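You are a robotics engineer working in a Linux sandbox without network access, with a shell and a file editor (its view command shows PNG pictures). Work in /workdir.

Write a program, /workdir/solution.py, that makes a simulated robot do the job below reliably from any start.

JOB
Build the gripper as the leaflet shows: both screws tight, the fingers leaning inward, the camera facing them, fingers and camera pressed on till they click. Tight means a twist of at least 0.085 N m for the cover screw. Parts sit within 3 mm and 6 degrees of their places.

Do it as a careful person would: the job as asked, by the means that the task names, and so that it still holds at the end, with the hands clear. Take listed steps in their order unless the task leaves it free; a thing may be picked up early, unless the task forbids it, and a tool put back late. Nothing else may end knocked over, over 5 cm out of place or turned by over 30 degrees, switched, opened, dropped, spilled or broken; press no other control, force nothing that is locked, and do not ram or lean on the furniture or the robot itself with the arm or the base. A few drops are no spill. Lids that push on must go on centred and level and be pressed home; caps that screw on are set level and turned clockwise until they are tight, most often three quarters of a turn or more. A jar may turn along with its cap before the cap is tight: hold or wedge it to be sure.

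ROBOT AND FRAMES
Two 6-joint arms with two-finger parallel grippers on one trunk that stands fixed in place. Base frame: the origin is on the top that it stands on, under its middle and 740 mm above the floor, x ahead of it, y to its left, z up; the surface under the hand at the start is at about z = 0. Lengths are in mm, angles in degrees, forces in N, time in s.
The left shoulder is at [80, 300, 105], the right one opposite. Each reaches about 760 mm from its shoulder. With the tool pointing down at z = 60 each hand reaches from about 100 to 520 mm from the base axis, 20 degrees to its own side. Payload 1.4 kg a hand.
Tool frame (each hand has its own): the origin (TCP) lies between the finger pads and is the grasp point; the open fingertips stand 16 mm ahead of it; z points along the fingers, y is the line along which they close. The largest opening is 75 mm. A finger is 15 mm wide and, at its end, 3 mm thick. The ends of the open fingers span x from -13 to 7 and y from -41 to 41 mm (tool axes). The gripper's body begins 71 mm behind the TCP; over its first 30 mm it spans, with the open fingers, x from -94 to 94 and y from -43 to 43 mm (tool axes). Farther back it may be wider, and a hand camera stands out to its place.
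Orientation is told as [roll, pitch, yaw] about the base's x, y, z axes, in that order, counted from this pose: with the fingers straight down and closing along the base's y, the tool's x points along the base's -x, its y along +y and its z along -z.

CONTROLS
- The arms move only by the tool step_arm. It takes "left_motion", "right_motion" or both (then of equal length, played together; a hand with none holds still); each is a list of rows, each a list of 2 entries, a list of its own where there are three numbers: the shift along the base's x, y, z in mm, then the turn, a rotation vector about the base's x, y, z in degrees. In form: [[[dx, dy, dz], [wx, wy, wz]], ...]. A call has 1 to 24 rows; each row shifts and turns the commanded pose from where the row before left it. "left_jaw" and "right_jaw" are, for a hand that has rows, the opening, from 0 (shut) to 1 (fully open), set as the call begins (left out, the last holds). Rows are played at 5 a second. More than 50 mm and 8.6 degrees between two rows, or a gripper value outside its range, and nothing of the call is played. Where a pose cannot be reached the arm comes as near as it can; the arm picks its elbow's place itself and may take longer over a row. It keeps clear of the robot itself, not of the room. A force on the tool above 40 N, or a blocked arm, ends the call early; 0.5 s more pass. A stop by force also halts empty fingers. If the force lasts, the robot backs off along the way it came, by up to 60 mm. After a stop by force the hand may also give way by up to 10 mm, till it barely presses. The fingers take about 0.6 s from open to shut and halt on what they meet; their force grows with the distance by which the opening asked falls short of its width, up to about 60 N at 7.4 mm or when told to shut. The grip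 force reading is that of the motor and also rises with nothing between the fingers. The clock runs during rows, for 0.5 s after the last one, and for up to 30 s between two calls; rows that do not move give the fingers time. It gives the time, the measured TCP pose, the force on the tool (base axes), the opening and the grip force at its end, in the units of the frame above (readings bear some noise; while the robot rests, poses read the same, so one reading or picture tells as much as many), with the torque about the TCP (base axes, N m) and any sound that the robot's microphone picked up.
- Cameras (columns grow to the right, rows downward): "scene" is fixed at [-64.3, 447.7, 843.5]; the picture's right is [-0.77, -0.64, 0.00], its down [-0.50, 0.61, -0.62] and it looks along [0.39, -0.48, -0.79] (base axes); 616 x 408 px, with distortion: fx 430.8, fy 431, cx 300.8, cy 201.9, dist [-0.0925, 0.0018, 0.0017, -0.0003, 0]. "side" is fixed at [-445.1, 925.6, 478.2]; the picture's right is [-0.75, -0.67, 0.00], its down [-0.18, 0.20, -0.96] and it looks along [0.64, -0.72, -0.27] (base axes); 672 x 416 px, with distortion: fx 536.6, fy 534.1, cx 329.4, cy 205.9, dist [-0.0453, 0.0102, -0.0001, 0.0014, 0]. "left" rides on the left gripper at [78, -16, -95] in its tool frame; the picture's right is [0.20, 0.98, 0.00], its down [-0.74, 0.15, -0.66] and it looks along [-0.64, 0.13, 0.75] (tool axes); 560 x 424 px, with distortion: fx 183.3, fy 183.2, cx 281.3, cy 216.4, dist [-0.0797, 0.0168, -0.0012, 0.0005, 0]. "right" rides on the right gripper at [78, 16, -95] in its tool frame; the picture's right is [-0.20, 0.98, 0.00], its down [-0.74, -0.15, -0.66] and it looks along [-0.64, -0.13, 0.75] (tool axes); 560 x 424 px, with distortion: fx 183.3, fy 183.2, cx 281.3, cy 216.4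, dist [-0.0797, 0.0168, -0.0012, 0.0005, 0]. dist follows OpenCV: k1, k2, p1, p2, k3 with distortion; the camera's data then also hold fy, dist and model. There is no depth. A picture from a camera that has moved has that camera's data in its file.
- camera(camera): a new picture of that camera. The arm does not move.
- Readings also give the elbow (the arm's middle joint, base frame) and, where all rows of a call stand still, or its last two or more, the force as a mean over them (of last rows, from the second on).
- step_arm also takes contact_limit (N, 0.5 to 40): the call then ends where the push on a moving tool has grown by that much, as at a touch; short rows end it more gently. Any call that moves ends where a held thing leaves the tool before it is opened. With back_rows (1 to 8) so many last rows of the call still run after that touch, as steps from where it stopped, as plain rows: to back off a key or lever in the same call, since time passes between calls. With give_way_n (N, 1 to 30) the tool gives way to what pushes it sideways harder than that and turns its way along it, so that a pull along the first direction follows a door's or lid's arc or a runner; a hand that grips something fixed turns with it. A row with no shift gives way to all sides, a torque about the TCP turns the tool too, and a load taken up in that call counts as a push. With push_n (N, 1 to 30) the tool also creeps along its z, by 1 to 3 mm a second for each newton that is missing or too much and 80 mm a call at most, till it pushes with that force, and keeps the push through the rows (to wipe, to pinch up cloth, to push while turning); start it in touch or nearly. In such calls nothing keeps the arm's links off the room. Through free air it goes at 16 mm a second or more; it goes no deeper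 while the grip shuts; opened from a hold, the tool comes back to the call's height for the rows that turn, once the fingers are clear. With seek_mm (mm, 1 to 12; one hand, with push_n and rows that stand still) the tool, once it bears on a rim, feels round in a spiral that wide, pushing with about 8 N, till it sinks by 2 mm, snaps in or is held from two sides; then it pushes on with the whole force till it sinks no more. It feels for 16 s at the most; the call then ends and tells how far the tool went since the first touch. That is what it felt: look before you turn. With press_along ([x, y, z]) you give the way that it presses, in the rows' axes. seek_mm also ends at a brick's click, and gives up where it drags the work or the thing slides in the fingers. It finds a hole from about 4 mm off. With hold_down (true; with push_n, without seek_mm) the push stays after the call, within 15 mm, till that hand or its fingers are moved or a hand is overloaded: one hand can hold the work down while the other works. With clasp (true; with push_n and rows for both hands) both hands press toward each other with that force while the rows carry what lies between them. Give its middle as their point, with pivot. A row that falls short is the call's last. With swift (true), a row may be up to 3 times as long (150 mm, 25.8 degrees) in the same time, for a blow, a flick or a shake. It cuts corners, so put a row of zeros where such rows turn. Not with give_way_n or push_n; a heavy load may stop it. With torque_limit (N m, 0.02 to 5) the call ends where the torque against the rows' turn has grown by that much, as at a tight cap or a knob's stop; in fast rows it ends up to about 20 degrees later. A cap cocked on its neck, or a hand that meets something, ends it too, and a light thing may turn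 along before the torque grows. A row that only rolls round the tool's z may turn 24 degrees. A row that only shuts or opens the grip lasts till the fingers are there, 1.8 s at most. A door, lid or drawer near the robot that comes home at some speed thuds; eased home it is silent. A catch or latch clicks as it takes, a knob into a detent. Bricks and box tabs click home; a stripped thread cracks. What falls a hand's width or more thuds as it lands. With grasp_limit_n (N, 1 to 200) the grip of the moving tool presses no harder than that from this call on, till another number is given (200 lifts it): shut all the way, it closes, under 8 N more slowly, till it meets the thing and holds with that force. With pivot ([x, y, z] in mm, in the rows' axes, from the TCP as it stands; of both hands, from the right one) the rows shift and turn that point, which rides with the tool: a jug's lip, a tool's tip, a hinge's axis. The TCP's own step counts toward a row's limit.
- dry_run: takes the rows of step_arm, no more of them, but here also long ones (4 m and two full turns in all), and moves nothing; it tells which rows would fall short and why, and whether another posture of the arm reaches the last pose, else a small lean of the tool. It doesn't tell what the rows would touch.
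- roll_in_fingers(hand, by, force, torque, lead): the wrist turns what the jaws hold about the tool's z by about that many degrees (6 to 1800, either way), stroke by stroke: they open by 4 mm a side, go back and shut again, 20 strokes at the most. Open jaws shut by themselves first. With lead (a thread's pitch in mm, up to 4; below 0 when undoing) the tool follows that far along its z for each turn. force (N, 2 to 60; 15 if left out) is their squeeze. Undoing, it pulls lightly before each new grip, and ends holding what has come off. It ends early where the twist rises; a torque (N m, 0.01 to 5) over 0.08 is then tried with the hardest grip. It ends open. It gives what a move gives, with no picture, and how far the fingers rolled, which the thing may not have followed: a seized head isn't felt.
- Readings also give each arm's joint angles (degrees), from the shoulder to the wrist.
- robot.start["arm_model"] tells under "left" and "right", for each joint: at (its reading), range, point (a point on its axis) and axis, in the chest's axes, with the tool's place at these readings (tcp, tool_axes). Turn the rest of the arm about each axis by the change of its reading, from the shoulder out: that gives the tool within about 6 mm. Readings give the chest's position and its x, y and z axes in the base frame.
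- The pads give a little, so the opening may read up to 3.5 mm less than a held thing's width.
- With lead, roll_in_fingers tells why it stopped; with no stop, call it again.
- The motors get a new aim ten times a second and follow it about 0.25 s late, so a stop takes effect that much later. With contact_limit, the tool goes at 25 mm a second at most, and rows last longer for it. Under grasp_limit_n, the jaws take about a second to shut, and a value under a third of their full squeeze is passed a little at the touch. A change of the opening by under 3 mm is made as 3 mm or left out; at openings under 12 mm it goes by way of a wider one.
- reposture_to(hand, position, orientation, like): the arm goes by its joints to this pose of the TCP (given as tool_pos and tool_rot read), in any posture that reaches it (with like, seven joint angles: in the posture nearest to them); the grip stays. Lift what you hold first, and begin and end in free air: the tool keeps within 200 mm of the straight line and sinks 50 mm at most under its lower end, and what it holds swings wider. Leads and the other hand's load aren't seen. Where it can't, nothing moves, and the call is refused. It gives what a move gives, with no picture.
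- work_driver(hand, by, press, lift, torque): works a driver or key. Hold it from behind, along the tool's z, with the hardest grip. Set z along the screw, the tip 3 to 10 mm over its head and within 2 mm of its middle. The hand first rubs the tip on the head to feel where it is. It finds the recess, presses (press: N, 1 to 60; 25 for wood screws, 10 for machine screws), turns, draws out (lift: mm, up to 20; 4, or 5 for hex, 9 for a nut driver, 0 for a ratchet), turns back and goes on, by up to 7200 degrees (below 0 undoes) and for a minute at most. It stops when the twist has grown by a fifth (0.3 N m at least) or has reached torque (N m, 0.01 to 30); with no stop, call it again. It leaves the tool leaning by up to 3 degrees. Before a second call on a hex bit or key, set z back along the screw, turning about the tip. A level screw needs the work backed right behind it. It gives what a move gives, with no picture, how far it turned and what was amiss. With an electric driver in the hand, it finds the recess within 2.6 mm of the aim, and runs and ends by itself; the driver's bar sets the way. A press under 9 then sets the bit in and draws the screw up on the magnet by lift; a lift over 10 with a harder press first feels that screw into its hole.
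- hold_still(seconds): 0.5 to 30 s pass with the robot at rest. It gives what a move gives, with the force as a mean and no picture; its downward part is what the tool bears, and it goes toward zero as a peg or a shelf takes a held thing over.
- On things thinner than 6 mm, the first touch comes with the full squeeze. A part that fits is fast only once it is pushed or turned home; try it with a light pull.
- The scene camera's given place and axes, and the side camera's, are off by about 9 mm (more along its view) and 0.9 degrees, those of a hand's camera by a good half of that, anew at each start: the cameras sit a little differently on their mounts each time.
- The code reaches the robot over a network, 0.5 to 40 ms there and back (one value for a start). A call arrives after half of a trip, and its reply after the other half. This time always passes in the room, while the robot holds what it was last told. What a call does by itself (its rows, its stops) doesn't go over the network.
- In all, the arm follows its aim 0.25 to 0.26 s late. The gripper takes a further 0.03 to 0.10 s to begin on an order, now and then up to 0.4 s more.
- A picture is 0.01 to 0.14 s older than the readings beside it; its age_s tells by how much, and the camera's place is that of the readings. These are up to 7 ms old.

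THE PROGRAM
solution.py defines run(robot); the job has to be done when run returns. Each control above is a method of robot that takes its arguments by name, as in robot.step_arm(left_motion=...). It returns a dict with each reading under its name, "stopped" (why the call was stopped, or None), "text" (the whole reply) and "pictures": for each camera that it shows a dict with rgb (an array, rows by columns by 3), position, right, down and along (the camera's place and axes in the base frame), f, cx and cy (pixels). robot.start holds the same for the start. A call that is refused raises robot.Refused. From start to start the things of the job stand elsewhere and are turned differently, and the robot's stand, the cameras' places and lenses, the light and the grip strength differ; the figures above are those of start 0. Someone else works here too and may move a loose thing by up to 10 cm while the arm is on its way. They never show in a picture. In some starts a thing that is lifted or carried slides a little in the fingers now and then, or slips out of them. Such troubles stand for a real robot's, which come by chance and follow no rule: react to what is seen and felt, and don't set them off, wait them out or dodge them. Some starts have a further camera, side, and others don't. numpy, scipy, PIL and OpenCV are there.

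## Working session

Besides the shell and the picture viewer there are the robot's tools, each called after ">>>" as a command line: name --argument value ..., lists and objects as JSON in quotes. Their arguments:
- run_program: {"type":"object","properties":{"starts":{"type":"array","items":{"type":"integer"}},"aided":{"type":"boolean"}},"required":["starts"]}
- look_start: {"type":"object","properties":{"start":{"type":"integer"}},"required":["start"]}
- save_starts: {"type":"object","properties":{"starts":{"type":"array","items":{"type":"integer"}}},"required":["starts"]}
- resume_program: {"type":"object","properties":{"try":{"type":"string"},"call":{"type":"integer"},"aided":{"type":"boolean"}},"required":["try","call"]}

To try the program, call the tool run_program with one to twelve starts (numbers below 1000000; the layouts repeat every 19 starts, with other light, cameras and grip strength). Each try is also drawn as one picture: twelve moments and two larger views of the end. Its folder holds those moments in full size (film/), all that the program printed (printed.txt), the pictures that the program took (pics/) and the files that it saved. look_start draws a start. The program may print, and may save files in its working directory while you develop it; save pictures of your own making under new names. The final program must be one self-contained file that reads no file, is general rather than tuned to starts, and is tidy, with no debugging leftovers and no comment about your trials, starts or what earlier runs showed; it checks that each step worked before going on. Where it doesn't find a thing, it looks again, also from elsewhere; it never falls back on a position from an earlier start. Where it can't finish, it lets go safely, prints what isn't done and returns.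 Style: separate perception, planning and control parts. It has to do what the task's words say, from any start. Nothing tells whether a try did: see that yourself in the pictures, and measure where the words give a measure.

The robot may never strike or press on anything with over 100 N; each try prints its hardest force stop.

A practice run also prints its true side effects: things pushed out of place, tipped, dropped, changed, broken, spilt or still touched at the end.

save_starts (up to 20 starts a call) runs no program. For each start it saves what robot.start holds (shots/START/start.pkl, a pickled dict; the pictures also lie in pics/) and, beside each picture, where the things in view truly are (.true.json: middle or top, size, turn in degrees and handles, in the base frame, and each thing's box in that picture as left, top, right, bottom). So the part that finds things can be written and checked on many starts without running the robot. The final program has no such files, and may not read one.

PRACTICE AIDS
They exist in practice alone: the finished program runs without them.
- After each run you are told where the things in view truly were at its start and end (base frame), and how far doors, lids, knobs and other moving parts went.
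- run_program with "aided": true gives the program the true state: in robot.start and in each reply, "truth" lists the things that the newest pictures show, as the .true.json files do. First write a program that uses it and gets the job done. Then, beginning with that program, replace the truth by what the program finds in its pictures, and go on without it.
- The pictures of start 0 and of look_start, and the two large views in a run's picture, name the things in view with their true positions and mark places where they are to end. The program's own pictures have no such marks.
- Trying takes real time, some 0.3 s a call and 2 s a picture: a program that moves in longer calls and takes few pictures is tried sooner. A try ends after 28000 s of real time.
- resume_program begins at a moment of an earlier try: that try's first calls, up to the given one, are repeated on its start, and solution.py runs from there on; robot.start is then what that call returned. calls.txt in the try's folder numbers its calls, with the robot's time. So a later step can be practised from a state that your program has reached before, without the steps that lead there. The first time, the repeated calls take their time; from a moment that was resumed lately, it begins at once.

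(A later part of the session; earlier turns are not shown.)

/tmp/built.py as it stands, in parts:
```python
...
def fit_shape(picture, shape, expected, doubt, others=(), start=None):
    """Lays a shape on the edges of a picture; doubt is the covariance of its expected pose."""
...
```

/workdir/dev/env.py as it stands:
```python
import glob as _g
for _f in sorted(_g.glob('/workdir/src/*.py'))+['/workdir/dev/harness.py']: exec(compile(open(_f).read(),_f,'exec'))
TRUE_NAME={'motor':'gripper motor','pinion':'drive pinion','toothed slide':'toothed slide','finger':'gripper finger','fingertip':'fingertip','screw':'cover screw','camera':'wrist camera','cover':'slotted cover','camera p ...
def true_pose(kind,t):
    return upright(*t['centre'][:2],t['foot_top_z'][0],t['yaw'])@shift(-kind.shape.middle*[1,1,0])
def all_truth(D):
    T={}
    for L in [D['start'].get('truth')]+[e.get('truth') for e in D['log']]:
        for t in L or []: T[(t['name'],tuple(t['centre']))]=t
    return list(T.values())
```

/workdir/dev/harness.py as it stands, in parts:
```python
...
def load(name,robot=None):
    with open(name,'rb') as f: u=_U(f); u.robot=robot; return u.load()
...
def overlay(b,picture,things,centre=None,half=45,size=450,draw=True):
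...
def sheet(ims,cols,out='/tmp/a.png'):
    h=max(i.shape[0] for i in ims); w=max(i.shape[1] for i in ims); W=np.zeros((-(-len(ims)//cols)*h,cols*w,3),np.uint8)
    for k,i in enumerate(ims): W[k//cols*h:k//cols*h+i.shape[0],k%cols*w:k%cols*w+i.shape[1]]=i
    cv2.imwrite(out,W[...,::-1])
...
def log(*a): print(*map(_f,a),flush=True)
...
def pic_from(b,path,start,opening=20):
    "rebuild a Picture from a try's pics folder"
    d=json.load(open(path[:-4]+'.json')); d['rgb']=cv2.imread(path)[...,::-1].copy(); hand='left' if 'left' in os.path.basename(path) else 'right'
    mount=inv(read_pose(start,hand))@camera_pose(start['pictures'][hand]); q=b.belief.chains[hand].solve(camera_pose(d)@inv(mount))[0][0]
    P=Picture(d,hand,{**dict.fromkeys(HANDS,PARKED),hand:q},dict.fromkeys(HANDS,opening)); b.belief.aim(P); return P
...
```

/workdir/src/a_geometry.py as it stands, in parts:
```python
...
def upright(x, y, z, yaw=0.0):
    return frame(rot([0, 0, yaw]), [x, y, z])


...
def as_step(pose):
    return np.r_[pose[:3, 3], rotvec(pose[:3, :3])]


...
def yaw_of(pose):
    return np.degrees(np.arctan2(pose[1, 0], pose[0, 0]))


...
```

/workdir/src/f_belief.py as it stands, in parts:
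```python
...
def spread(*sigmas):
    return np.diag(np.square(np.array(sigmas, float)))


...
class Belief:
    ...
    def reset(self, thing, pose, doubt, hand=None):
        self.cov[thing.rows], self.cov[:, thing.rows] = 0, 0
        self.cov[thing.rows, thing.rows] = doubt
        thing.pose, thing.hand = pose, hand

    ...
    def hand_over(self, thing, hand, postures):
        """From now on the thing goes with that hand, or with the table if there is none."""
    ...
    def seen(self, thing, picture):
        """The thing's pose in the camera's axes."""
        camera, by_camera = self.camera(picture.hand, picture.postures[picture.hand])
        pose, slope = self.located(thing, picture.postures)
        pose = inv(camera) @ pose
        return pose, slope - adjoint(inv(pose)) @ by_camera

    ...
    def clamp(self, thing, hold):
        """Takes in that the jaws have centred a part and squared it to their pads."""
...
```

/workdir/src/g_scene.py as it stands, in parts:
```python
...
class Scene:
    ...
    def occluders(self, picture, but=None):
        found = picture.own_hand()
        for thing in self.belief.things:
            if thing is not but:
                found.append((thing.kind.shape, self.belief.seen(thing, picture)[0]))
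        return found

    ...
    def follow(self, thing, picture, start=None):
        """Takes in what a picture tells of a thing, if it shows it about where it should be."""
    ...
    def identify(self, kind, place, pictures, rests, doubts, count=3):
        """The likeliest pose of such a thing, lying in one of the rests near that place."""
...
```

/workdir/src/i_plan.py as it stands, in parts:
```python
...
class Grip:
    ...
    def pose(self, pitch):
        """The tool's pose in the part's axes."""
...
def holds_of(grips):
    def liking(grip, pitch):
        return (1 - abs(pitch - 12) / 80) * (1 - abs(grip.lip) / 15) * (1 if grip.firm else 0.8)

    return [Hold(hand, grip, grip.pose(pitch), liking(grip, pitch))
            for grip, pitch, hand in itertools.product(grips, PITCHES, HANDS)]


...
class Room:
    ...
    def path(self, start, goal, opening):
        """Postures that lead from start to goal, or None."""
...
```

>>> run_program --starts '[8,7,13,14]' --aided true

```text
start 8: the program ran to its end; ended at 1732 s after 1018 calls; force stops 0; side effects: none; picture: runs/043_start8/film.png
truly, at the start (base frame, mm): gripper motor middle [288.0, -33.0, 19.0], turned -169.0 degrees; drive pinion middle [433.0, 457.0, 5.0], turned -150.0 degrees; toothed slide middle [215.0, 313.0, 14.0], turned 117.0 degrees; toothed slide middle [322.0, 326.0, 14.0], turned -57.0 degrees; slotted cover middle [483.0, 301.0, 8.0], turned -46.0 degrees; fingertip middle [457.0, 158.0, 12.0], turned 180.0 degrees; fingertip middle [524.0, 160.0, 12.0], turned 143.0 degrees; camera post middle [484.0, -90.0, 47.0], turned -76.0 degrees; cover screw middle [465.0, 126.0, 9.0], turned 98.0 degrees; cover screw middle [428.0, -15.0, 9.0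], turned 124.0 degrees; gripper finger middle [358.0, -6.0, 30.0], turned 135.0 degrees; gripper finger middle [491.0, 89.0, 30.0], turned 171.0 degrees; wrist camera middle [169.0, -240.0, 17.0], turned -51.0 degrees; t-handle hex key middle [496.0, -136.0, 57.0], turned -76.0 degrees; tool holder middle [481.0, -75.0, 13.0], turned -76.0 degrees; filament spool middle [665.0, -350.0, 31.0], turned -71.0 degrees
truly, at the end (base frame, mm): drive pinion middle [380.0, 120.0, 57.0], turned 95.0 degrees; toothed slide middle [388.0, 135.0, 66.0], turned 90.0 degrees; toothed slide middle [372.0, 107.0, 66.0], turned -90.0 degrees; slotted cover middle [380.0, 120.0, 71.0], turned 90.0 degrees; fingertip middle [380.0, 139.0, 125.0], turned -90.0 degrees; fingertip middle [380.0, 103.0, 125.0], turned 90.0 degrees; camera post middle [433.0, 120.0, 75.0], turned -90.0 degrees; cover screw middle [412.0, 120.0, 64.0], turned -44.0 degrees; cover screw middle [348.0, 120.0, 64.0], turned 62.0 degrees; gripper finger middle [380.0, 91.0, 98.0], turned -90.0 degrees; gripper finger middle [380.0, 151.0, 98.0], turned 90.0 degrees; wrist camera middle [429.0, 120.0, 124.0], turned -89.0 degrees; t-handle hex key middle [496.0, -136.0, 57.0], turned -76.0 degrees; tool holder middle [481.0, -75.0, 13.0], turned -76.0 degrees; filament spool middle [665.0, -350.0, 31.0], turned -71.0 degrees; parts bin middle [655.0, 470.0, 63.0], turned -90.0 degrees
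Trying to fit the first finger: the left arm fell short: left hand out of reach, approached as far as the arm can.
Trying to fit the second fingertip: it has fallen off its seat.
drift (0.67,1.55,0.73,1.51,0.93,1.49) ((1.00,1.00,1.50),(6.00))
drift (0.70,1.42,0.75,1.40,1.01,1.37) ((1.00,1.00,1.50),(5.00))
drift (0.77,1.77,0.81,1.76,1.06,1.73) ((1.50,1.50,1.50),(5.00))
drift (0.80,1.67,0.83,1.67,1.07,1.62) ((1.50,1.50,1.50),(5.00))
* FINISHED
["== centreslides: call 1017, t=1728.1 real 2557 cpu 89 wait {'step_arm': 2168.4, 'camera': 280.7}"]

start 7: the program ran to its end; ended at 1451 s after 878 calls; force stops 0; side effects: none; picture: runs/043_start7/film.png
truly, at the start (base frame, mm): gripper motor middle [303.0, -83.0, 19.0], turned -129.0 degrees; drive pinion middle [452.0, 331.0, 5.0], turned -118.0 degrees; toothed slide middle [180.0, 22.0, 14.0], turned -115.0 degrees; toothed slide middle [239.0, 220.0, 14.0], turned 11.0 degrees; slotted cover middle [442.0, 221.0, 8.0], turned -76.0 degrees; fingertip middle [375.0, -161.0, 12.0], turned 94.0 degrees; fingertip middle [374.0, -199.0, 12.0], turned -107.0 degrees; camera post middle [506.0, -164.0, 47.0], turned -72.0 degrees; cover screw middle [444.0, -74.0, 9.0], turned -38.0 degrees; cover screw middle [472.0, -18.0, 9.0], turned -109.0 degrees; gripper finger middle [239.0, -143.0, 30.0], turned 82.0 degrees; gripper finger middle [486.0, 92.0, 30.0], turned 120.0 degrees; wrist camera middle [501.0, -286.0, 17.0], turned 93.0 degrees; t-handle hex key middle [521.0, -209.0, 57.0], turned -72.0 degrees; tool holder middle [502.0, -150.0, 13.0], turned -72.0 degrees; parts bin middle [655.0, 370.0, 63.0], turned -90.0 degrees
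truly, at the end (base frame, mm): gripper motor middle [380.0, 20.0, 43.0], turned 89.0 degrees; drive pinion middle [380.0, 20.0, 57.0], turned 175.0 degrees; toothed slide middle [372.0, 8.0, 66.0], turned -90.0 degrees; toothed slide middle [388.0, 32.0, 66.0], turned 89.0 degrees; slotted cover middle [380.0, 20.0, 71.0], turned -90.0 degrees; fingertip middle [380.0, 36.0, 125.0], turned 90.0 degrees; fingertip middle [380.0, 4.0, 125.0], turned -91.0 degrees; camera post middle [433.0, 20.0, 75.0], turned -90.0 degrees; cover screw middle [348.0, 20.0, 64.0], turned 179.0 degrees; cover screw middle [412.0, 20.0, 64.0], turned 104.0 degrees; gripper finger middle [380.0, 48.0, 98.0], turned 90.0 degrees; gripper finger middle [380.0, -8.0, 98.0], turned -91.0 degrees; wrist camera middle [429.0, 20.0, 124.0], turned -90.0 degrees; t-handle hex key middle [522.0, -210.0, 57.0], turned -74.0 degrees; tool holder middle [504.0, -150.0, 13.0], turned -74.0 degrees; parts bin middle [655.0, 370.0, 63.0], turned -90.0 degrees
Trying to fit the cover: it is not where it was.
drift (-0.69,-1.08,-1.10,-0.94,-1.14,-0.95) ((-1.00,-1.00,-1.00),(-6.00))
drift (-0.47,-1.08,-0.92,-0.97,-0.84,-0.93) ((-1.00,-1.00,-1.00),(-6.00))
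drift (-0.28,-1.06,-0.75,-1.00,-0.63,-0.96) ((-1.00,-1.00,-1.00),(-6.00))
drift (-0.34,-0.79,-0.82,-0.74,-0.70,-0.70) ((-1.00,-1.00,-1.00),(-5.00))
* FINISHED
["== centreslides: call 877, t=1446.9 real 2231 cpu 78 wait {'step_arm': 1904.1, 'camera': 231.6}"]

start 13: the program ran to its end; ended at 1378 s after 767 calls; force stops 0; side effects: none; picture: runs/043_start13/film.png
truly, at the start (base frame, mm): gripper motor middle [478.0, 376.0, 19.0], turned 22.0 degrees; drive pinion middle [147.0, 215.0, 5.0], turned -37.0 degrees; toothed slide middle [391.0, 194.0, 14.0], turned 121.0 degrees; toothed slide middle [293.0, 205.0, 14.0], turned -126.0 degrees; slotted cover middle [271.0, 382.0, 8.0], turned 34.0 degrees; fingertip middle [234.0, -237.0, 12.0], turned 169.0 degrees; fingertip middle [292.0, 128.0, 12.0], turned 19.0 degrees; camera post middle [411.0, -125.0, 47.0], turned -78.0 degrees; gripper finger middle [272.0, 6.0, 30.0], turned -21.0 degrees; gripper finger middle [348.0, -364.0, 30.0], turned -44.0 degrees; wrist camera middle [229.0, -176.0, 17.0], turned 163.0 degrees; t-handle hex key middle [420.0, -171.0, 57.0], turned -78.0 degrees; tool holder middle [408.0, -111.0, 13.0], turned -78.0 degrees; parts bin middle [655.0, 420.0, 63.0], turned -90.0 degrees; filament spool middle [665.0, -400.0, 31.0], turned -71.0 degrees; leaflet middle [623.0, 50.0, 133.0], turned -99.0 degrees
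truly, at the end (base frame, mm): gripper motor middle [380.0, 70.0, 43.0], turned -90.0 degrees; drive pinion middle [380.0, 70.0, 57.0], turned 177.0 degrees; toothed slide middle [388.0, 82.0, 66.0], turned 90.0 degrees; toothed slide middle [372.0, 58.0, 66.0], turned -90.0 degrees; slotted cover middle [380.0, 70.0, 71.0], turned -90.0 degrees; fingertip middle [380.0, 87.0, 125.0], turned 90.0 degrees; fingertip middle [380.0, 54.0, 125.0], turned -90.0 degrees; camera post middle [433.0, 70.0, 75.0], turned -90.0 degrees; cover screw middle [348.0, 70.0, 64.0], turned 148.0 degrees; cover screw middle [412.0, 70.0, 64.0], turned 48.0 degrees; gripper finger middle [380.0, 42.0, 98.0], turned -90.0 degrees; gripper finger middle [380.0, 98.0, 98.0], turned 90.0 degrees; wrist camera middle [429.0, 70.0, 124.0], turned -90.0 degrees; t-handle hex key middle [421.0, -171.0, 57.0], turned -78.0 degrees; tool holder middle [408.0, -111.0, 13.0], turned -78.0 degrees; parts bin middle [655.0, 420.0, 63.0], turned -90.0 degrees
drift (-1.14,0.46,-1.35,0.29,-1.25,0.16) ((-0.50,-0.50,-0.50),(-3.00))
drift (-1.00,0.44,-1.20,0.21,-1.05,0.09) ((-0.50,-0.50,-0.50),(-3.00))
drift (-1.09,0.47,-1.28,0.23,-1.13,0.13) ((-0.50,-0.50,-0.50),(-3.00))
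drift (-1.19,0.63,-1.38,0.39,-1.23,0.31) ((-0.50,-0.50,-0.50),(-3.00))
* FINISHED
["== centreslides: call 766, t=1374.2 real 2253 cpu 80 wait {'step_arm': 1957.0, 'camera': 199.0}"]

start 14: the program ran to its end; ended at 1367 s after 785 calls; force stops 0; side effects: none; picture: runs/043_start14/film.png
truly, at the start (base frame, mm): gripper motor middle [288.0, -99.0, 19.0], turned 96.0 degrees; drive pinion middle [286.0, 100.0, 5.0], turned 38.0 degrees; toothed slide middle [199.0, 300.0, 14.0], turned 28.0 degrees; toothed slide middle [396.0, -131.0, 14.0], turned -179.0 degrees; slotted cover middle [367.0, 210.0, 8.0], turned -30.0 degrees; fingertip middle [316.0, -375.0, 12.0], turned -82.0 degrees; fingertip middle [264.0, -8.0, 12.0], turned -5.0 degrees; camera post middle [513.0, -170.0, 47.0], turned -84.0 degrees; cover screw middle [310.0, 191.0, 9.0], turned 122.0 degrees; cover screw middle [246.0, -225.0, 9.0], turned -9.0 degrees; gripper finger middle [225.0, 140.0, 30.0], turned -126.0 degrees; gripper finger middle [397.0, -224.0, 30.0], turned 110.0 degrees; wrist camera middle [270.0, -293.0, 17.0], turned 140.0 degrees; t-handle hex key middle [518.0, -216.0, 57.0], turned -84.0 degrees; tool holder middle [512.0, -155.0, 13.0], turned -84.0 degrees; parts bin middle [655.0, 370.0, 63.0], turned -90.0 degrees
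truly, at the end (base frame, mm): gripper motor middle [380.0, 20.0, 43.0], turned 91.0 degrees; drive pinion middle [380.0, 20.0, 57.0], turned -87.0 degrees; toothed slide middle [388.0, 34.0, 66.0], turned 90.0 degrees; toothed slide middle [372.0, 7.0, 66.0], turned -90.0 degrees; slotted cover middle [380.0, 20.0, 71.0], turned -90.0 degrees; fingertip middle [380.0, 4.0, 125.0], turned 91.0 degrees; fingertip middle [380.0, 38.0, 125.0], turned 90.0 degrees; camera post middle [433.0, 20.0, 75.0], turned -89.0 degrees; cover screw middle [412.0, 20.0, 64.0], turned -5.0 degrees; cover screw middle [348.0, 20.0, 64.0], turned -150.0 degrees; gripper finger middle [380.0, 50.0, 98.0], turned 90.0 degrees; gripper finger middle [380.0, -9.0, 98.0], turned -89.0 degrees; wrist camera middle [429.0, 20.0, 124.0], turned -89.0 degrees; t-handle hex key middle [518.0, -216.0, 57.0], turned -84.0 degrees; tool holder middle [512.0, -155.0, 13.0], turned -84.0 degrees; parts bin middle [655.0, 370.0, 63.0], turned -90.0 degrees
drift (1.67,1.45,1.82,1.37,2.37,1.47) ((2.00,2.00,2.00),(6.00))
drift (0.53,0.96,0.76,0.86,1.28,1.01) ((0.50,1.50,1.50),(5.00))
drift (0.16,1.09,0.42,0.98,0.85,1.17) ((0.50,0.50,0.50),(4.00))
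drift (-0.73,1.50,-0.48,1.39,-0.08,1.57) ((0.50,0.50,0.50),(3.00))
* FINISHED
["== centreslides: call 784, t=1363.3 real 2304 cpu 67 wait {'step_arm': 2022.3, 'camera': 195.8}"]
```

```bash
cd /workdir; for s in 8 7 13 14; do echo "--- $s"; sed -n '/== camera:/,$p' runs/043_start$s/log.txt | cut -c1-170; done; grep -h "^lag" runs/043_start*/log.txt | awk '{print $2}' | sort -n | tail -5
```

```text
--- 8
== camera: call 917, t=1552.6 real 2362 cpu 81 wait {'step_arm': 2012.7, 'camera': 251.1}
drift (0.67,1.55,0.73,1.51,0.93,1.49) ((1.00,1.00,1.50),(6.00))
gripped [379.02 105.38 141.47] [0.37 -0.05 0.28] ((1.50,1.50,1.50),(6.00))
led [378.71 105.88 141.69] [-1.30 0.60 0.00]
drift (0.70,1.42,0.75,1.40,1.01,1.37) ((1.00,1.00,1.50),(5.00))
gripped [378.83 105.20 141.57] [-0.64 0.50 -0.09] ((1.50,1.50,1.50),(5.00))
led [378.64 104.92 141.65] [-0.40 -0.30 -0.80]
drift (0.77,1.77,0.81,1.76,1.06,1.73) ((1.50,1.50,1.50),(5.00))
gripped [378.77 105.20 141.21] [0.58 -0.37 1.97] ((1.50,1.50,1.50),(5.00))
led [378.85 105.68 141.24] [-0.90 0.40 -0.50]
drift (0.80,1.67,0.83,1.67,1.07,1.62) ((1.50,1.50,1.50),(5.00))
gripped [378.21 104.57 139.98] [1.20 -0.52 1.22] ((1.50,1.50,1.50),(5.00))
led [378.00 105.26 139.87] [1.40 -0.40 0.80]
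Done: centre the slides.
== centreslides: call 1017, t=1728.1 real 2557 cpu 89 wait {'step_arm': 2168.4, 'camera': 280.7}
* FINISHED
--- 7
== camera: call 784, t=1306.1 real 2047 cpu 71 wait {'step_arm': 1758.0, 'camera': 199.5}
drift (-0.69,-1.08,-1.10,-0.94,-1.14,-0.95) ((-1.00,-1.00,-1.00),(-6.00))
gripped [379.52 37.90 140.81] [1.02 -0.57 0.58] ((-1.00,-1.00,-1.00),(-6.00))
led [379.52 38.20 140.62] [1.00 -0.10 0.00]
drift (-0.47,-1.08,-0.92,-0.97,-0.84,-0.93) ((-1.00,-1.00,-1.00),(-6.00))
gripped [380.40 38.53 140.87] [-0.69 -0.04 -0.16] ((-1.00,-1.00,-1.00),(-6.00))
led [380.20 38.74 140.77] [-1.00 -0.10 0.50]
drift (-0.28,-1.06,-0.75,-1.00,-0.63,-0.96) ((-1.00,-1.00,-1.00),(-6.00))
gripped [379.84 39.07 140.63] [1.21 -0.97 1.26] ((-1.00,-1.00,-1.00),(-6.00))
led [379.74 39.46 140.54] [0.90 -0.60 0.40]
drift (-0.34,-0.79,-0.82,-0.74,-0.70,-0.70) ((-1.00,-1.00,-1.00),(-5.00))
gripped [380.62 38.64 140.97] [0.24 -0.12 0.55] ((-1.00,-1.00,-1.00),(-5.00))
led [380.82 39.04 140.87] [-0.10 -1.40 0.80]
Done: centre the slides.
== centreslides: call 877, t=1446.9 real 2231 cpu 78 wait {'step_arm': 1904.1, 'camera': 231.6}
* FINISHED
--- 13
== camera: call 682, t=1227.1 real 2060 cpu 72 wait {'step_arm': 1804.8, 'camera': 164.6}
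drift (-1.14,0.46,-1.35,0.29,-1.25,0.16) ((-0.50,-0.50,-0.50),(-3.00))
gripped [378.26 90.03 140.94] [0.24 -0.10 1.40] ((-0.50,-1.00,-1.00),(-3.00))
led [378.05 90.62 141.23] [-0.40 0.50 0.20]
drift (-1.00,0.44,-1.20,0.21,-1.05,0.09) ((-0.50,-0.50,-0.50),(-3.00))
gripped [379.72 91.24 140.68] [0.65 -0.45 0.93] ((-0.50,-0.50,-0.50),(-3.00))
led [379.42 91.64 140.54] [-0.40 0.40 0.40]
drift (-1.09,0.47,-1.28,0.23,-1.13,0.13) ((-0.50,-0.50,-0.50),(-3.00))
gripped [379.84 90.30 141.38] [0.34 0.03 0.27] ((-0.50,-0.50,-0.50),(-3.00))
led [379.84 90.20 141.48] [0.40 -0.20 -0.50]
drift (-1.19,0.63,-1.38,0.39,-1.23,0.31) ((-0.50,-0.50,-0.50),(-3.00))
gripped [380.04 91.15 142.03] [-0.30 0.14 0.70] ((-0.50,-0.50,-0.50),(-3.00))
led [380.23 91.43 142.97] [-0.60 0.40 -0.60]
Done: centre the slides.
== centreslides: call 766, t=1374.2 real 2253 cpu 80 wait {'step_arm': 1957.0, 'camera': 199.0}
* FINISHED
--- 14
== camera: call 683, t=1181.4 real 2071 cpu 59 wait {'step_arm': 1830.8, 'camera': 162.4}
drift (1.67,1.45,1.82,1.37,2.37,1.47) ((2.00,2.00,2.00),(6.00))
gripped [379.94 -1.16 141.18] [-0.20 -0.20 -0.08] ((2.00,2.00,2.00),(6.00))
led [380.62 0.12 142.37] [-0.30 -1.20 -0.10]
drift (0.53,0.96,0.76,0.86,1.28,1.01) ((0.50,1.50,1.50),(5.00))
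gripped [380.00 -0.42 141.87] [0.21 0.00 0.42] ((1.00,1.50,1.50),(5.00))
led [380.10 0.07 141.96] [-0.40 -0.60 -0.80]
drift (0.16,1.09,0.42,0.98,0.85,1.17) ((0.50,0.50,0.50),(4.00))
gripped [378.99 -0.19 141.74] [0.40 -0.08 0.94] ((0.50,0.50,0.50),(3.00))
led [378.69 0.59 142.24] [0.10 0.30 0.10]
drift (-0.73,1.50,-0.48,1.39,-0.08,1.57) ((0.50,0.50,0.50),(3.00))
gripped [379.45 7.05 141.71] [-0.46 0.37 0.08] ((0.50,0.50,0.50),(3.00))
led [379.45 7.05 141.81] [0.50 0.10 0.20]
Done: centre the slides.
== centreslides: call 784, t=1363.3 real 2304 cpu 67 wait {'step_arm': 2022.3, 'camera': 195.8}
* FINISHED
6.94
7.16
7.66
7.76
8.62
```

```bash
cd /workdir; sed -n '/== tightensecondscrew/,/== secondfingertip/p' runs/043_start8/log.txt | cut -c1-260
```

```text
== tightensecondscrew: call 544, t=945.4 real 1416 cpu 50 wait {'step_arm': 1227.8, 'camera': 121.2}
first finger 0.38 left G(180,w22.1,lip0) 0.88 [0.00 -0.00 1.00] 0 False
over (0.93,0.81) False T[1.3 -0.7 0.0 y0 t0/0]
lag 4.83 [-0.80 0.10 -1.20]
lag 4.61 [-0.70 0.60 -1.30]
lifted [0.48 0.05 -0.74 0.02 -0.05 0.02] (0.87) 21.30 T[1.8 -1.7 -0.4 y1 t0/0]
SLID 0.83 1.11 [-1.22 0.01 2.34 -0.50 4.58 -0.37]
arrived (0.90,0.93,0.66) [0.44 -2.99 22.34] 21.30 T[0.8 -0.8 -0.2 y-1 t5/5]
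  ! 566 {'left hand out of reach, approached as far as the arm can': 'row 1 (row 1: joint 6 at its end (1 is at the shoulder); short by 3.0 mm and 1.0 degrees)'}
Trying to fit the first finger: the left arm fell short: left hand out of reach, approached as far as the arm can.

lag 1.82 [-0.20 0.10 -0.40]
lag 1.39 [-1.60 1.00 -1.90]
SLID 0.98 1.14 [-0.24 0.05 1.71 -0.37 1.02 -0.31]
set down [0.42 0.95 -1.95 0.18 -0.16 -0.33] [-0.17 -0.14 3.51]
recognised finger 0.68 True [0.00 -0.00 1.00] [230.61 1.97 30.00]
examined True T[0.4 -1.1 0.4 y-0 t0/0]
first finger 0.97 left G(0,w22.1,lip0) 0.97 [0.00 -0.00 1.00] 0 False
over (None,0.81) False T[1.0 0.5 0.4 y0 t0/0]
lag 3.25 [-0.30 0.20 -1.20]
lag 3.21 [0.50 -0.80 -0.50]
lifted [0.16 -0.19 -0.39 0.14 -0.10 0.07] (0.68) 21.30 T[0.8 0.2 0.3 y-0 t0/0]
arrived (0.93,0.82,0.70) [1.25 0.62 21.64] 21.30 T[1.3 -2.6 -0.1 y-0 t0/0]
tried (0.93,0.93,0.67) [0.00 0.00] [0.86 0.84 11.24] [1.11 -0.89 5.75]
tried (0.93,0.83,0.70) [-0.00 0.00] [-0.05 -0.26 4.46] [-0.05 -0.02 0.02]
  ! 621 {'heard': 'snap'}
pushed 21.25 [0.47 -0.70 -3.09] [-0.82 0.19 16.12] (snap)
relaxed [-0.05 -0.29 -0.06] [-0.60 0.30 1.00]
left (0.95,0.86) [-0.01 -0.04 -0.09 0.06 -0.02 -0.15] T[1.1 -1.9 0.6 y0 t0/0]
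Done: fit the first finger.
== firstfinger: call 625, t=1076.7 real 1628 cpu 58 wait {'step_arm': 1402.6, 'camera': 150.2}
second finger 0.16 right G(-90,w6,lip0) 0.40 [0.00 0.00 1.00] None ([230.00 7.00],[0.00 0.00 1.00])
over (0.70,0.88) False T[0.6 -1.5 0.0 y-1 t0/0]
lag 5.70 [0.40 -0.20 -0.80]
lag 2.68 [-0.70 0.00 -1.40]
lifted [0.07 -0.34 -0.75 -0.34 -0.07 -0.00] (0.88) 4.70 T[0.7 -1.6 -0.5 y-1 t1/0]
set down [1.57 -1.63 -0.22 -0.31 -0.36 0.03] [-0.27 -0.22 2.02]
second finger 0.97 left G(180,w22.1,lip0) 0.97 [0.00 -0.00 1.00] 0 False
over (0.94,0.83) False T[-0.8 -1.1 0.0 y-1 t0/0]
lag 3.14 [0.80 -1.30 -1.80]
lag 4.11 [-1.20 0.30 -1.20]
lifted [-0.13 0.01 -0.56 0.02 -0.17 0.05] (0.61) 21.30 T[-0.2 -0.7 0.3 y-1 t0/0]
arrived (0.94,0.81,0.73) [-1.98 0.85 23.78] 21.30 T[1.1 -1.9 0.2 y-1 t0/0]
tried (0.92,0.78,0.72) [0.00 0.00] [0.55 -0.18 6.84] [0.50 -0.39 1.38]
  ! 677 {'heard': 'snap'}
pushed 21.25 [-0.70 0.87 -2.79] [-0.18 -0.33 15.58] (snap)
relaxed [0.22 -0.42 -0.26] [-1.90 1.00 0.30]
left (0.93,0.81) [0.07 0.02 -0.53 -0.10 0.10 -0.25] T[1.4 -1.3 0.5 y-0 t0/0]
Done: fit the second finger.
== secondfinger: call 681, t=1159.6 real 1749 cpu 62 wait {'step_arm': 1504.0, 'camera': 166.8}
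first fingertip 0.97 left G(-90,w14,lip0) 0.97 [-0.00 -0.00 1.00] 1 False
over (0.78,0.88) False T[-0.0 -1.4 0.5 y1 t0/0]
lag 0.66 [-2.00 0.10 -0.60]
lag 1.92 [-0.30 -0.10 0.60]
lifted [-0.02 -0.23 0.31 -0.14 0.00 0.00] (0.94) 12.70 T[-0.0 -2.8 0.1 y1 t0/0]
arrived (0.94,0.87,0.85) [-0.94 1.61 24.98] 12.70 T[0.3 -1.1 0.5 y-0 t0/0]
tried (0.94,0.86,0.92) [0.00 0.00] [-1.17 0.18 -2.05] [-0.67 0.91 7.89]
pushed 20.00 [0.27 -0.02 -3.70] [-0.21 0.93 18.50] ()
relaxed [0.01 -0.31 -0.35] [-0.50 0.90 -0.10]
left (0.93,0.91) [-0.11 -0.03 -0.12 0.03 -0.05 -0.10] T[1.0 -0.6 0.6 y0 t0/0]
Done: fit the first fingertip.
== firstfingertip: call 716, t=1208.2 real 1833 cpu 63 wait {'step_arm': 1577.6, 'camera': 175.7}
second fingertip 0.31 left G(90,w14,lip0) 0.78 [-0.00 -0.00 1.00] None ([270.00 -0.00],[0.00 0.00 1.00])
over (0.84,0.92) False T[0.5 -2.0 0.5 y1 t0/0]
lag 3.96 [-0.90 0.60 -1.00]
lag 3.38 [-0.10 0.50 -0.30]
lifted [0.08 -0.47 -0.31 0.05 -0.02 0.01] (0.97) 12.30 T[2.0 -1.6 -0.4 y1 t1/0]
set down [0.10 -0.63 -1.26 -0.06 -0.05 0.10] [0.13 -0.15 4.08]
second fingertip 0.97 left G(-90,w14,lip0) 0.97 [-0.00 0.00 1.00] 0 False
over (None,0.92) False T[1.1 -0.3 0.5 y2 t0/0]
lag 4.43 [0.10 -1.00 -0.50]
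lag 4.79 [0.00 -0.30 0.50]
SLID 0.70 1.17 [5.51 0.43 4.60 8.33 3.70 -4.55]
lifted [-2.35 4.67 -11.66 2.88 6.19 4.68] (0.71) 12.40 T[-7.0 -5.4 9.9 y17 t2/7]
arrived (0.96,0.84,0.70) [-1.60 0.11 24.30] 12.40 T[-8.5 -1.4 9.2 y19 t5/2]
tried (0.97,0.88,0.61) [0.00 0.00] [-1.17 2.21 4.01] [-0.53 0.01 10.17]
pushed 20.00 [-2.97 2.87 2.26] [-0.27 -0.21 18.72] ()
relaxed [-1.80 1.81 5.60] [0.00 0.80 2.40]
inspect fingertip left 0
inspect fingertip left 0
recognised fingertip 0.10 True [-0.09 0.03 1.00] [376.13 137.77 124.59]
examined False T[1.7 -34.4 -1.2 y1 t0/0]
left (None) [-0.07 0.01 1.46 -0.01 0.00 -0.00] T[1.7 -34.4 -1.2 y1 t0/0]
hunt fingertip [378.34 137.39 10.00] 4 ((0.75,(165.00,152.00,-1.00)),(0.75,(170.00,156.00,4.00)))
recognised fingertip 0.76 True [-0.00 0.00 1.00] [166.62 153.98 11.86]
examined True T[0.6 -0.2 -0.3 y-0 t0/0]
Trying to fit the second fingertip: it has fallen off its seat.

second fingertip 0.90 left G(180,w18,lip0) 0.90 [0.00 0.00 1.00] 0 False
over (0.80,0.96) False T[0.5 -0.4 -0.2 y-1 t0/0]
lag 1.01 [-0.20 -0.50 0.60]
lag 1.86 [0.60 -0.70 -0.60]
lifted [0.15 0.07 -0.10 0.01 -0.15 0.00] (0.84) 16.30 T[0.6 -0.8 -0.1 y-1 t0/0]
SLID 1.19 1.35 [-0.15 -0.25 0.06 1.01 1.53 0.90]
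arrived (0.94,0.82,0.90) [-4.87 2.91 25.91] 16.30 T[1.2 -0.0 1.8 y1 t0/1]
tried (0.94,0.82,0.87) [0.00 0.00] [1.95 2.94 -0.34] [-0.32 -0.78 5.07]
pushed 20.00 [1.56 1.98 -4.05] [0.07 -0.70 19.16] ()
relaxed [0.22 0.75 -0.59] [0.50 0.60 1.30]
left (0.95,0.97) [0.13 -0.35 -0.68 0.11 0.01 0.22] T[0.8 0.5 1.4 y1 t0/0]
Done: fit the second fingertip.
== secondfingertip: call 835, t=1429.4 real 2165 cpu 76 wait {'step_arm': 1850.2, 'camera': 222.0}
```

```bash
cd /workdir; grep -n " camera" runs/043_start8/calls.txt | awk '$1+0>735 && $1+0<790' | tr '\n' ';'; ls runs/043_start8/pics/*.png | sed 's/.*\///' | sort -n | awk -F_ '$1>735 && $1<790' | tr '\n' ' '
```

```text
736:736 1242.2 s camera;739:739 1250.6 s camera;741:741 1252.1 s camera;747:747 1255.8 s camera;751:751 1261.7 s camera;753:753 1265.9 s camera;756:756 1267.6 s camera;768:768 1288.7 s camera;770:770 1292.9 s camera;773:773 1299.3 s camera;776:776 1306.0 s camera;779:779 1312.4 s camera;781:781 1316.5 s camera;783:783 1319.8 s camera;785:785 1325.5 s camera;788:788 1335.5 s camera;737_left.png 740_left.png 743_left.png 749_left.png 753_left.png 755_left.png 760_left.png 773_left.png 775_left.png 777_left.png 780_left.png 784_left.png 787_left.png 
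```

```bash
cd /workdir/runs/043_start8/pics; python - <<'E'
import cv2,numpy as np,json
ims=[]
for n in (743,749,753,755,760,773):
    im=cv2.imread(f'{n}_left.png')[170:370,130:380]; im=cv2.resize(im,None,fx=2,fy=2,interpolation=cv2.INTER_CUBIC); cv2.putText(im,str(n),(5,20),0,.7,(0,0,255),2); ims.append(im)
cv2.imwrite('/tmp/a.png',np.vstack([np.hstack(ims[:3]),np.hstack(ims[3:])]))
E
```

```text
(no output)
```

View /tmp/a.png

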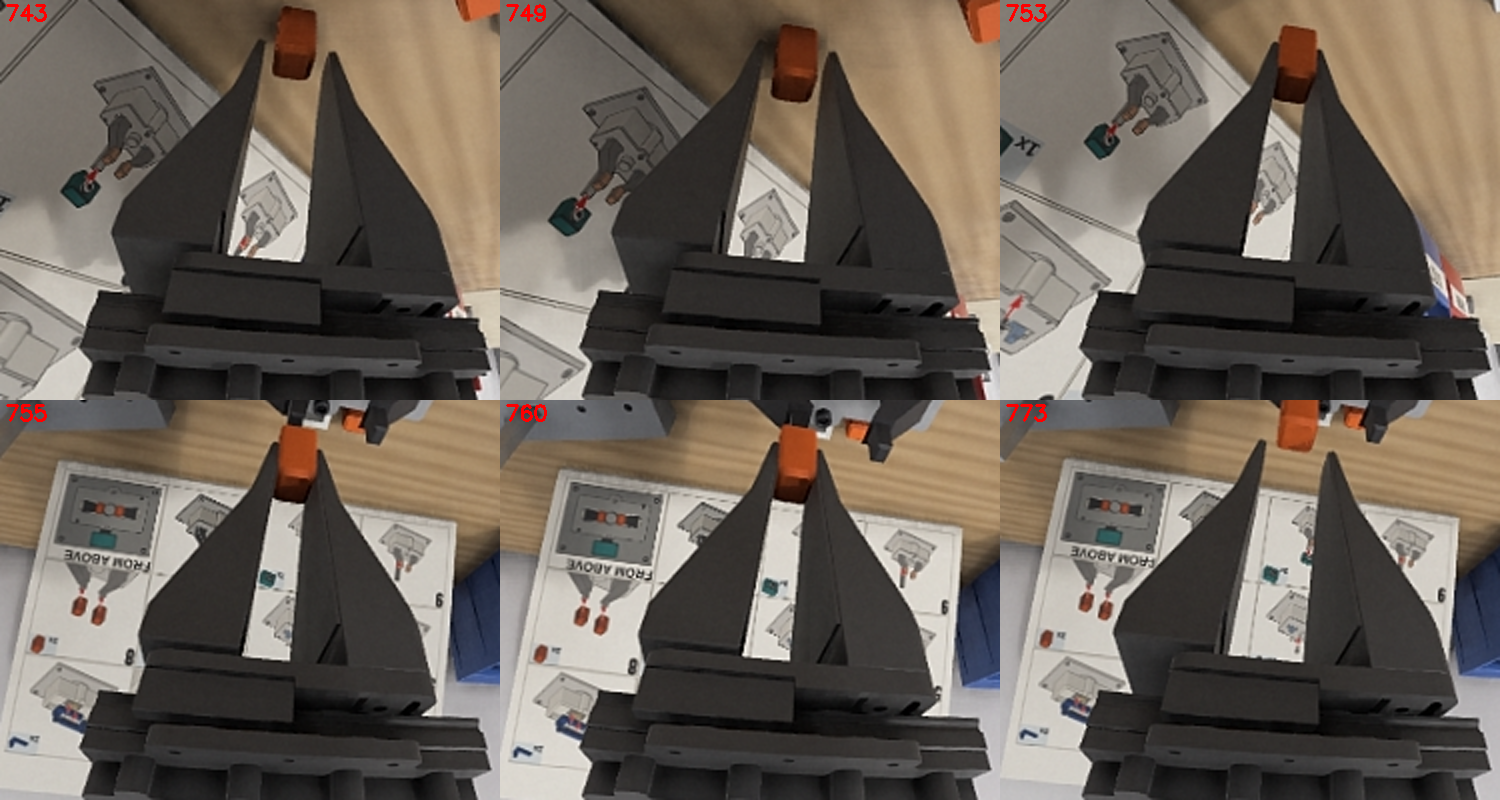

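```bash
cd /workdir/dev; cat > t41.py <<'E'
from env import *
import pickle
n,b=load('/workdir/runs/043_start8/ck_firstfingertip.pkl'); start=pickle.load(open('/workdir/shots/8/start.pkl','rb'))
S=b.scene; B=b.belief; t=[t for t in S.all(TIP) if not t.fitted][0]
D='/workdir/runs/043_start8/pics/'
P=pic_from(b,D+'740_left.png',start,23)
s=S.identify(TIP,np.array([270,0,0.]),[P],[EZ],[(3,3,.5,.3,.3,5)]); log(s.merit,s.pose[:3,3],yaw_of(s.pose))
B.reset(t,upright(*s.pose[:2,3],0,yaw_of(s.pose)),spread(2,2,.1,.1,.1,3)); ims=[]
for k in (740,743,749):
    P=pic_from(b,D+f'{k}_left.png',start,23); f=S.follow(t,P); log(k,f and (f.agreement,f.score),t.pose[:3,3],yaw_of(t.pose)); ims.append(overlay(b,P,[t],half=25))
B.hand_over(t,'left',P.postures)
holds=holds_of(GRIPS[TIP]); hold=min(holds,key=lambda h:norm(as_step(h.pose@t.pose))); log(hold.grip,as_step(hold.pose@t.pose))
B.clamp(t,hold); log(as_step(hold.pose@t.pose))
for k in (753,755,760):
    P=pic_from(b,D+f'{k}_left.png',start,12.4); ims.append(overlay(b,P,[t],half=25))
    e,sl=B.seen(t,P); f0=fit_shape(P,TIP.shape,e,sl@B.cov@sl.T,S.occluders(P,t)); log('stay',f0.agreement,f0.score,f0.bare,as_step(inv(e)@f0.pose))
    f=S.follow(t,P); log(k,f and (f.agreement,f.score),as_step(hold.pose@t.pose)); ims.append(overlay(b,P,[t],half=25))
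sheet(ims,3)
E
python t41.py
```

```text
0 [270.00 0.00 0.00] 0.00
740 None [270.00 0.00 0.00] 0.00
743 None [270.00 0.00 0.00] 0.00
749 None [270.00 0.00 0.00] 0.00
G(90,w14,lip0) [-97.72 -201.36 -178.84 40.48 -14.09 36.69]
[95.07 -87.34 -75.71 37.34 11.87 6.28]Traceback (most recent call last):
  File "/workdir/dev/t41.py", line 16, in <module>
    e,sl=B.seen(t,P); f0=fit_shape(P,TIP.shape,e,sl@B.cov@sl.T,S.occluders(P,t)); log('stay',f0.agreement,f0.score,f0.bare,as_step(inv(e)@f0.pose))
                                                                                             ^^^^^^^^^^^^
AttributeError: 'NoneType' object has no attribute 'agreement'
```

View /tmp/a.png

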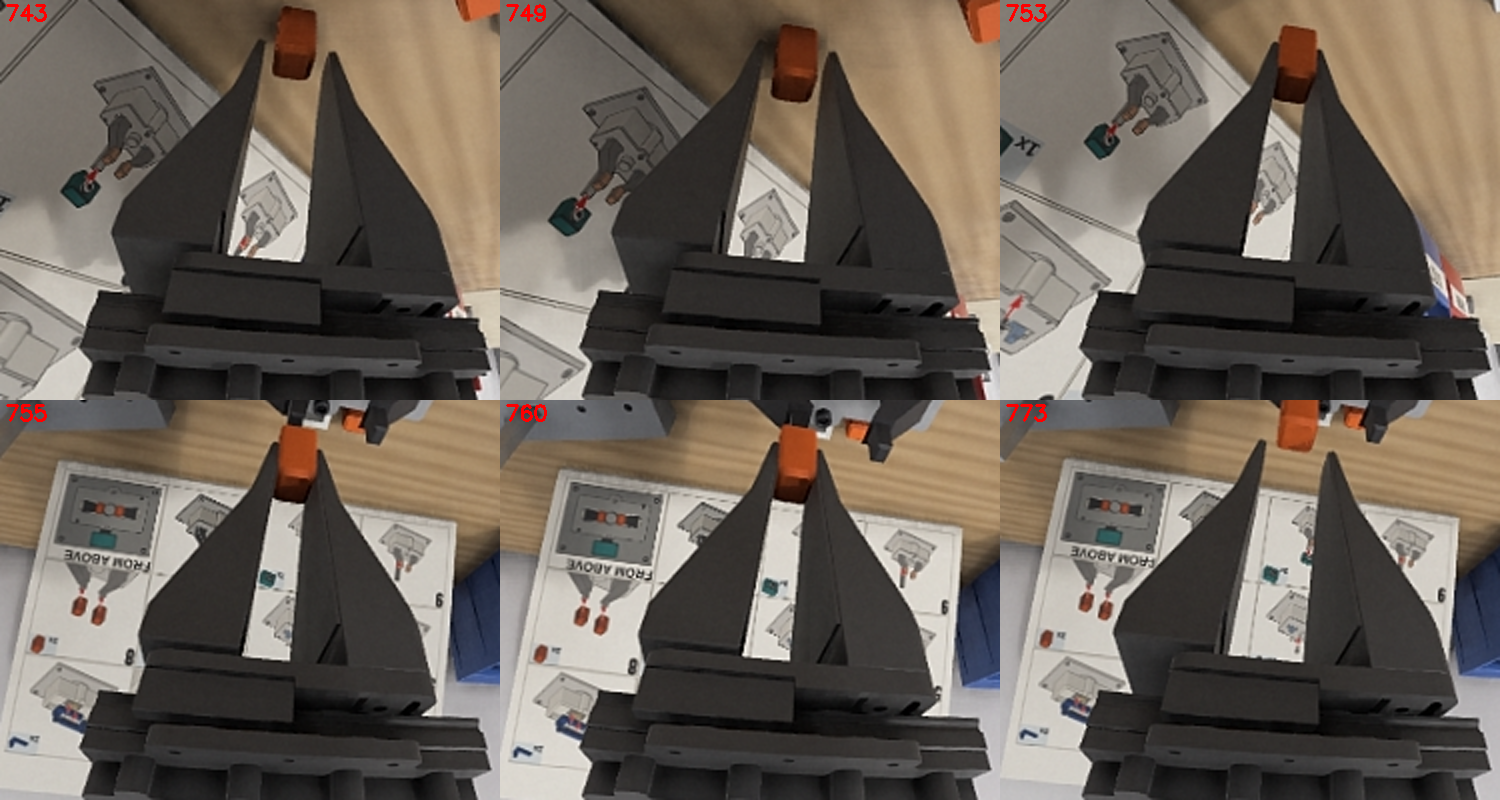

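```bash
cd /workdir/dev; cat >> harness.py <<'E'
def pics_by_call(run):
    import glob
    files=sorted([f for f in glob.glob(f'/workdir/runs/{run}/pics/*.png') if f.endswith(('left.png','right.png')) and not os.path.basename(f).startswith('000_')],key=lambda f:int(os.path.basename(f).split('_')[0]))
    calls=[int(l.split()[0]) for l in open(f'/workdir/runs/{run}/calls.txt') if l.split()[-1]=='camera']
    assert len(files)==len(calls),(len(files),len(calls))
    return dict(zip(calls,files))
E
sed -i "s#^D=.*#F=pics_by_call('043_start8'); print({k:os.path.basename(v) for k,v in F.items() if 716<k<775})#; s#D+'740_left.png'#F[739]#; s#D+f'{k}_left.png'#F[k]#g; s/(740,743,749)/(739,741,747)/; s/(753,755,760)/(751,753,756)/" t41.py; python t41.py
```

```text
{718: '775_left.png', 720: '777_left.png', 723: '780_left.png', 727: '784_left.png', 730: '787_left.png', 736: '793_left.png', 739: '796_left.png', 741: '798_left.png', 747: '804_left.png', 751: '809_left.png', 753: '811_left.png', 756: '814_left.png', 768: '826_left.png', 770: '828_left.png', 773: '831_left.png'}
0.62 [269.99 0.13 0.00] 117.85
739 (0.91,0.89) [269.69 0.17 -0.00] 117.64
741 (0.90,0.92) [269.58 -0.11 -0.00] 117.66
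747 (0.84,0.94) [269.43 -0.21 -0.00] 117.73
G(-90,w14,lip0) [-0.06 0.81 -0.23 0.02 0.11 -0.25]
[0.00 0.80 -0.23 0.02 -0.00 -0.00]
stay 0.40 0.16 0.57 [0.11 0.09 0.05 0.03 -0.02 -0.02]
SLID 0.55 1.13 [5.89 0.32 7.86 9.03 6.60 -4.01]
751 (0.70,0.74) [-2.28 4.52 -12.61 6.88 6.73 4.40]
stay 0.64 0.78 0.75 [-1.15 4.59 3.40 2.30 1.85 -0.28]
753 (0.64,0.78) [-2.61 5.28 -12.14 8.16 7.67 4.78]
stay 0.63 0.79 0.75 [-1.14 3.74 2.77 1.37 1.78 -1.87]
756 (0.63,0.79) [-2.77 5.36 -12.20 8.64 8.22 4.23]
```

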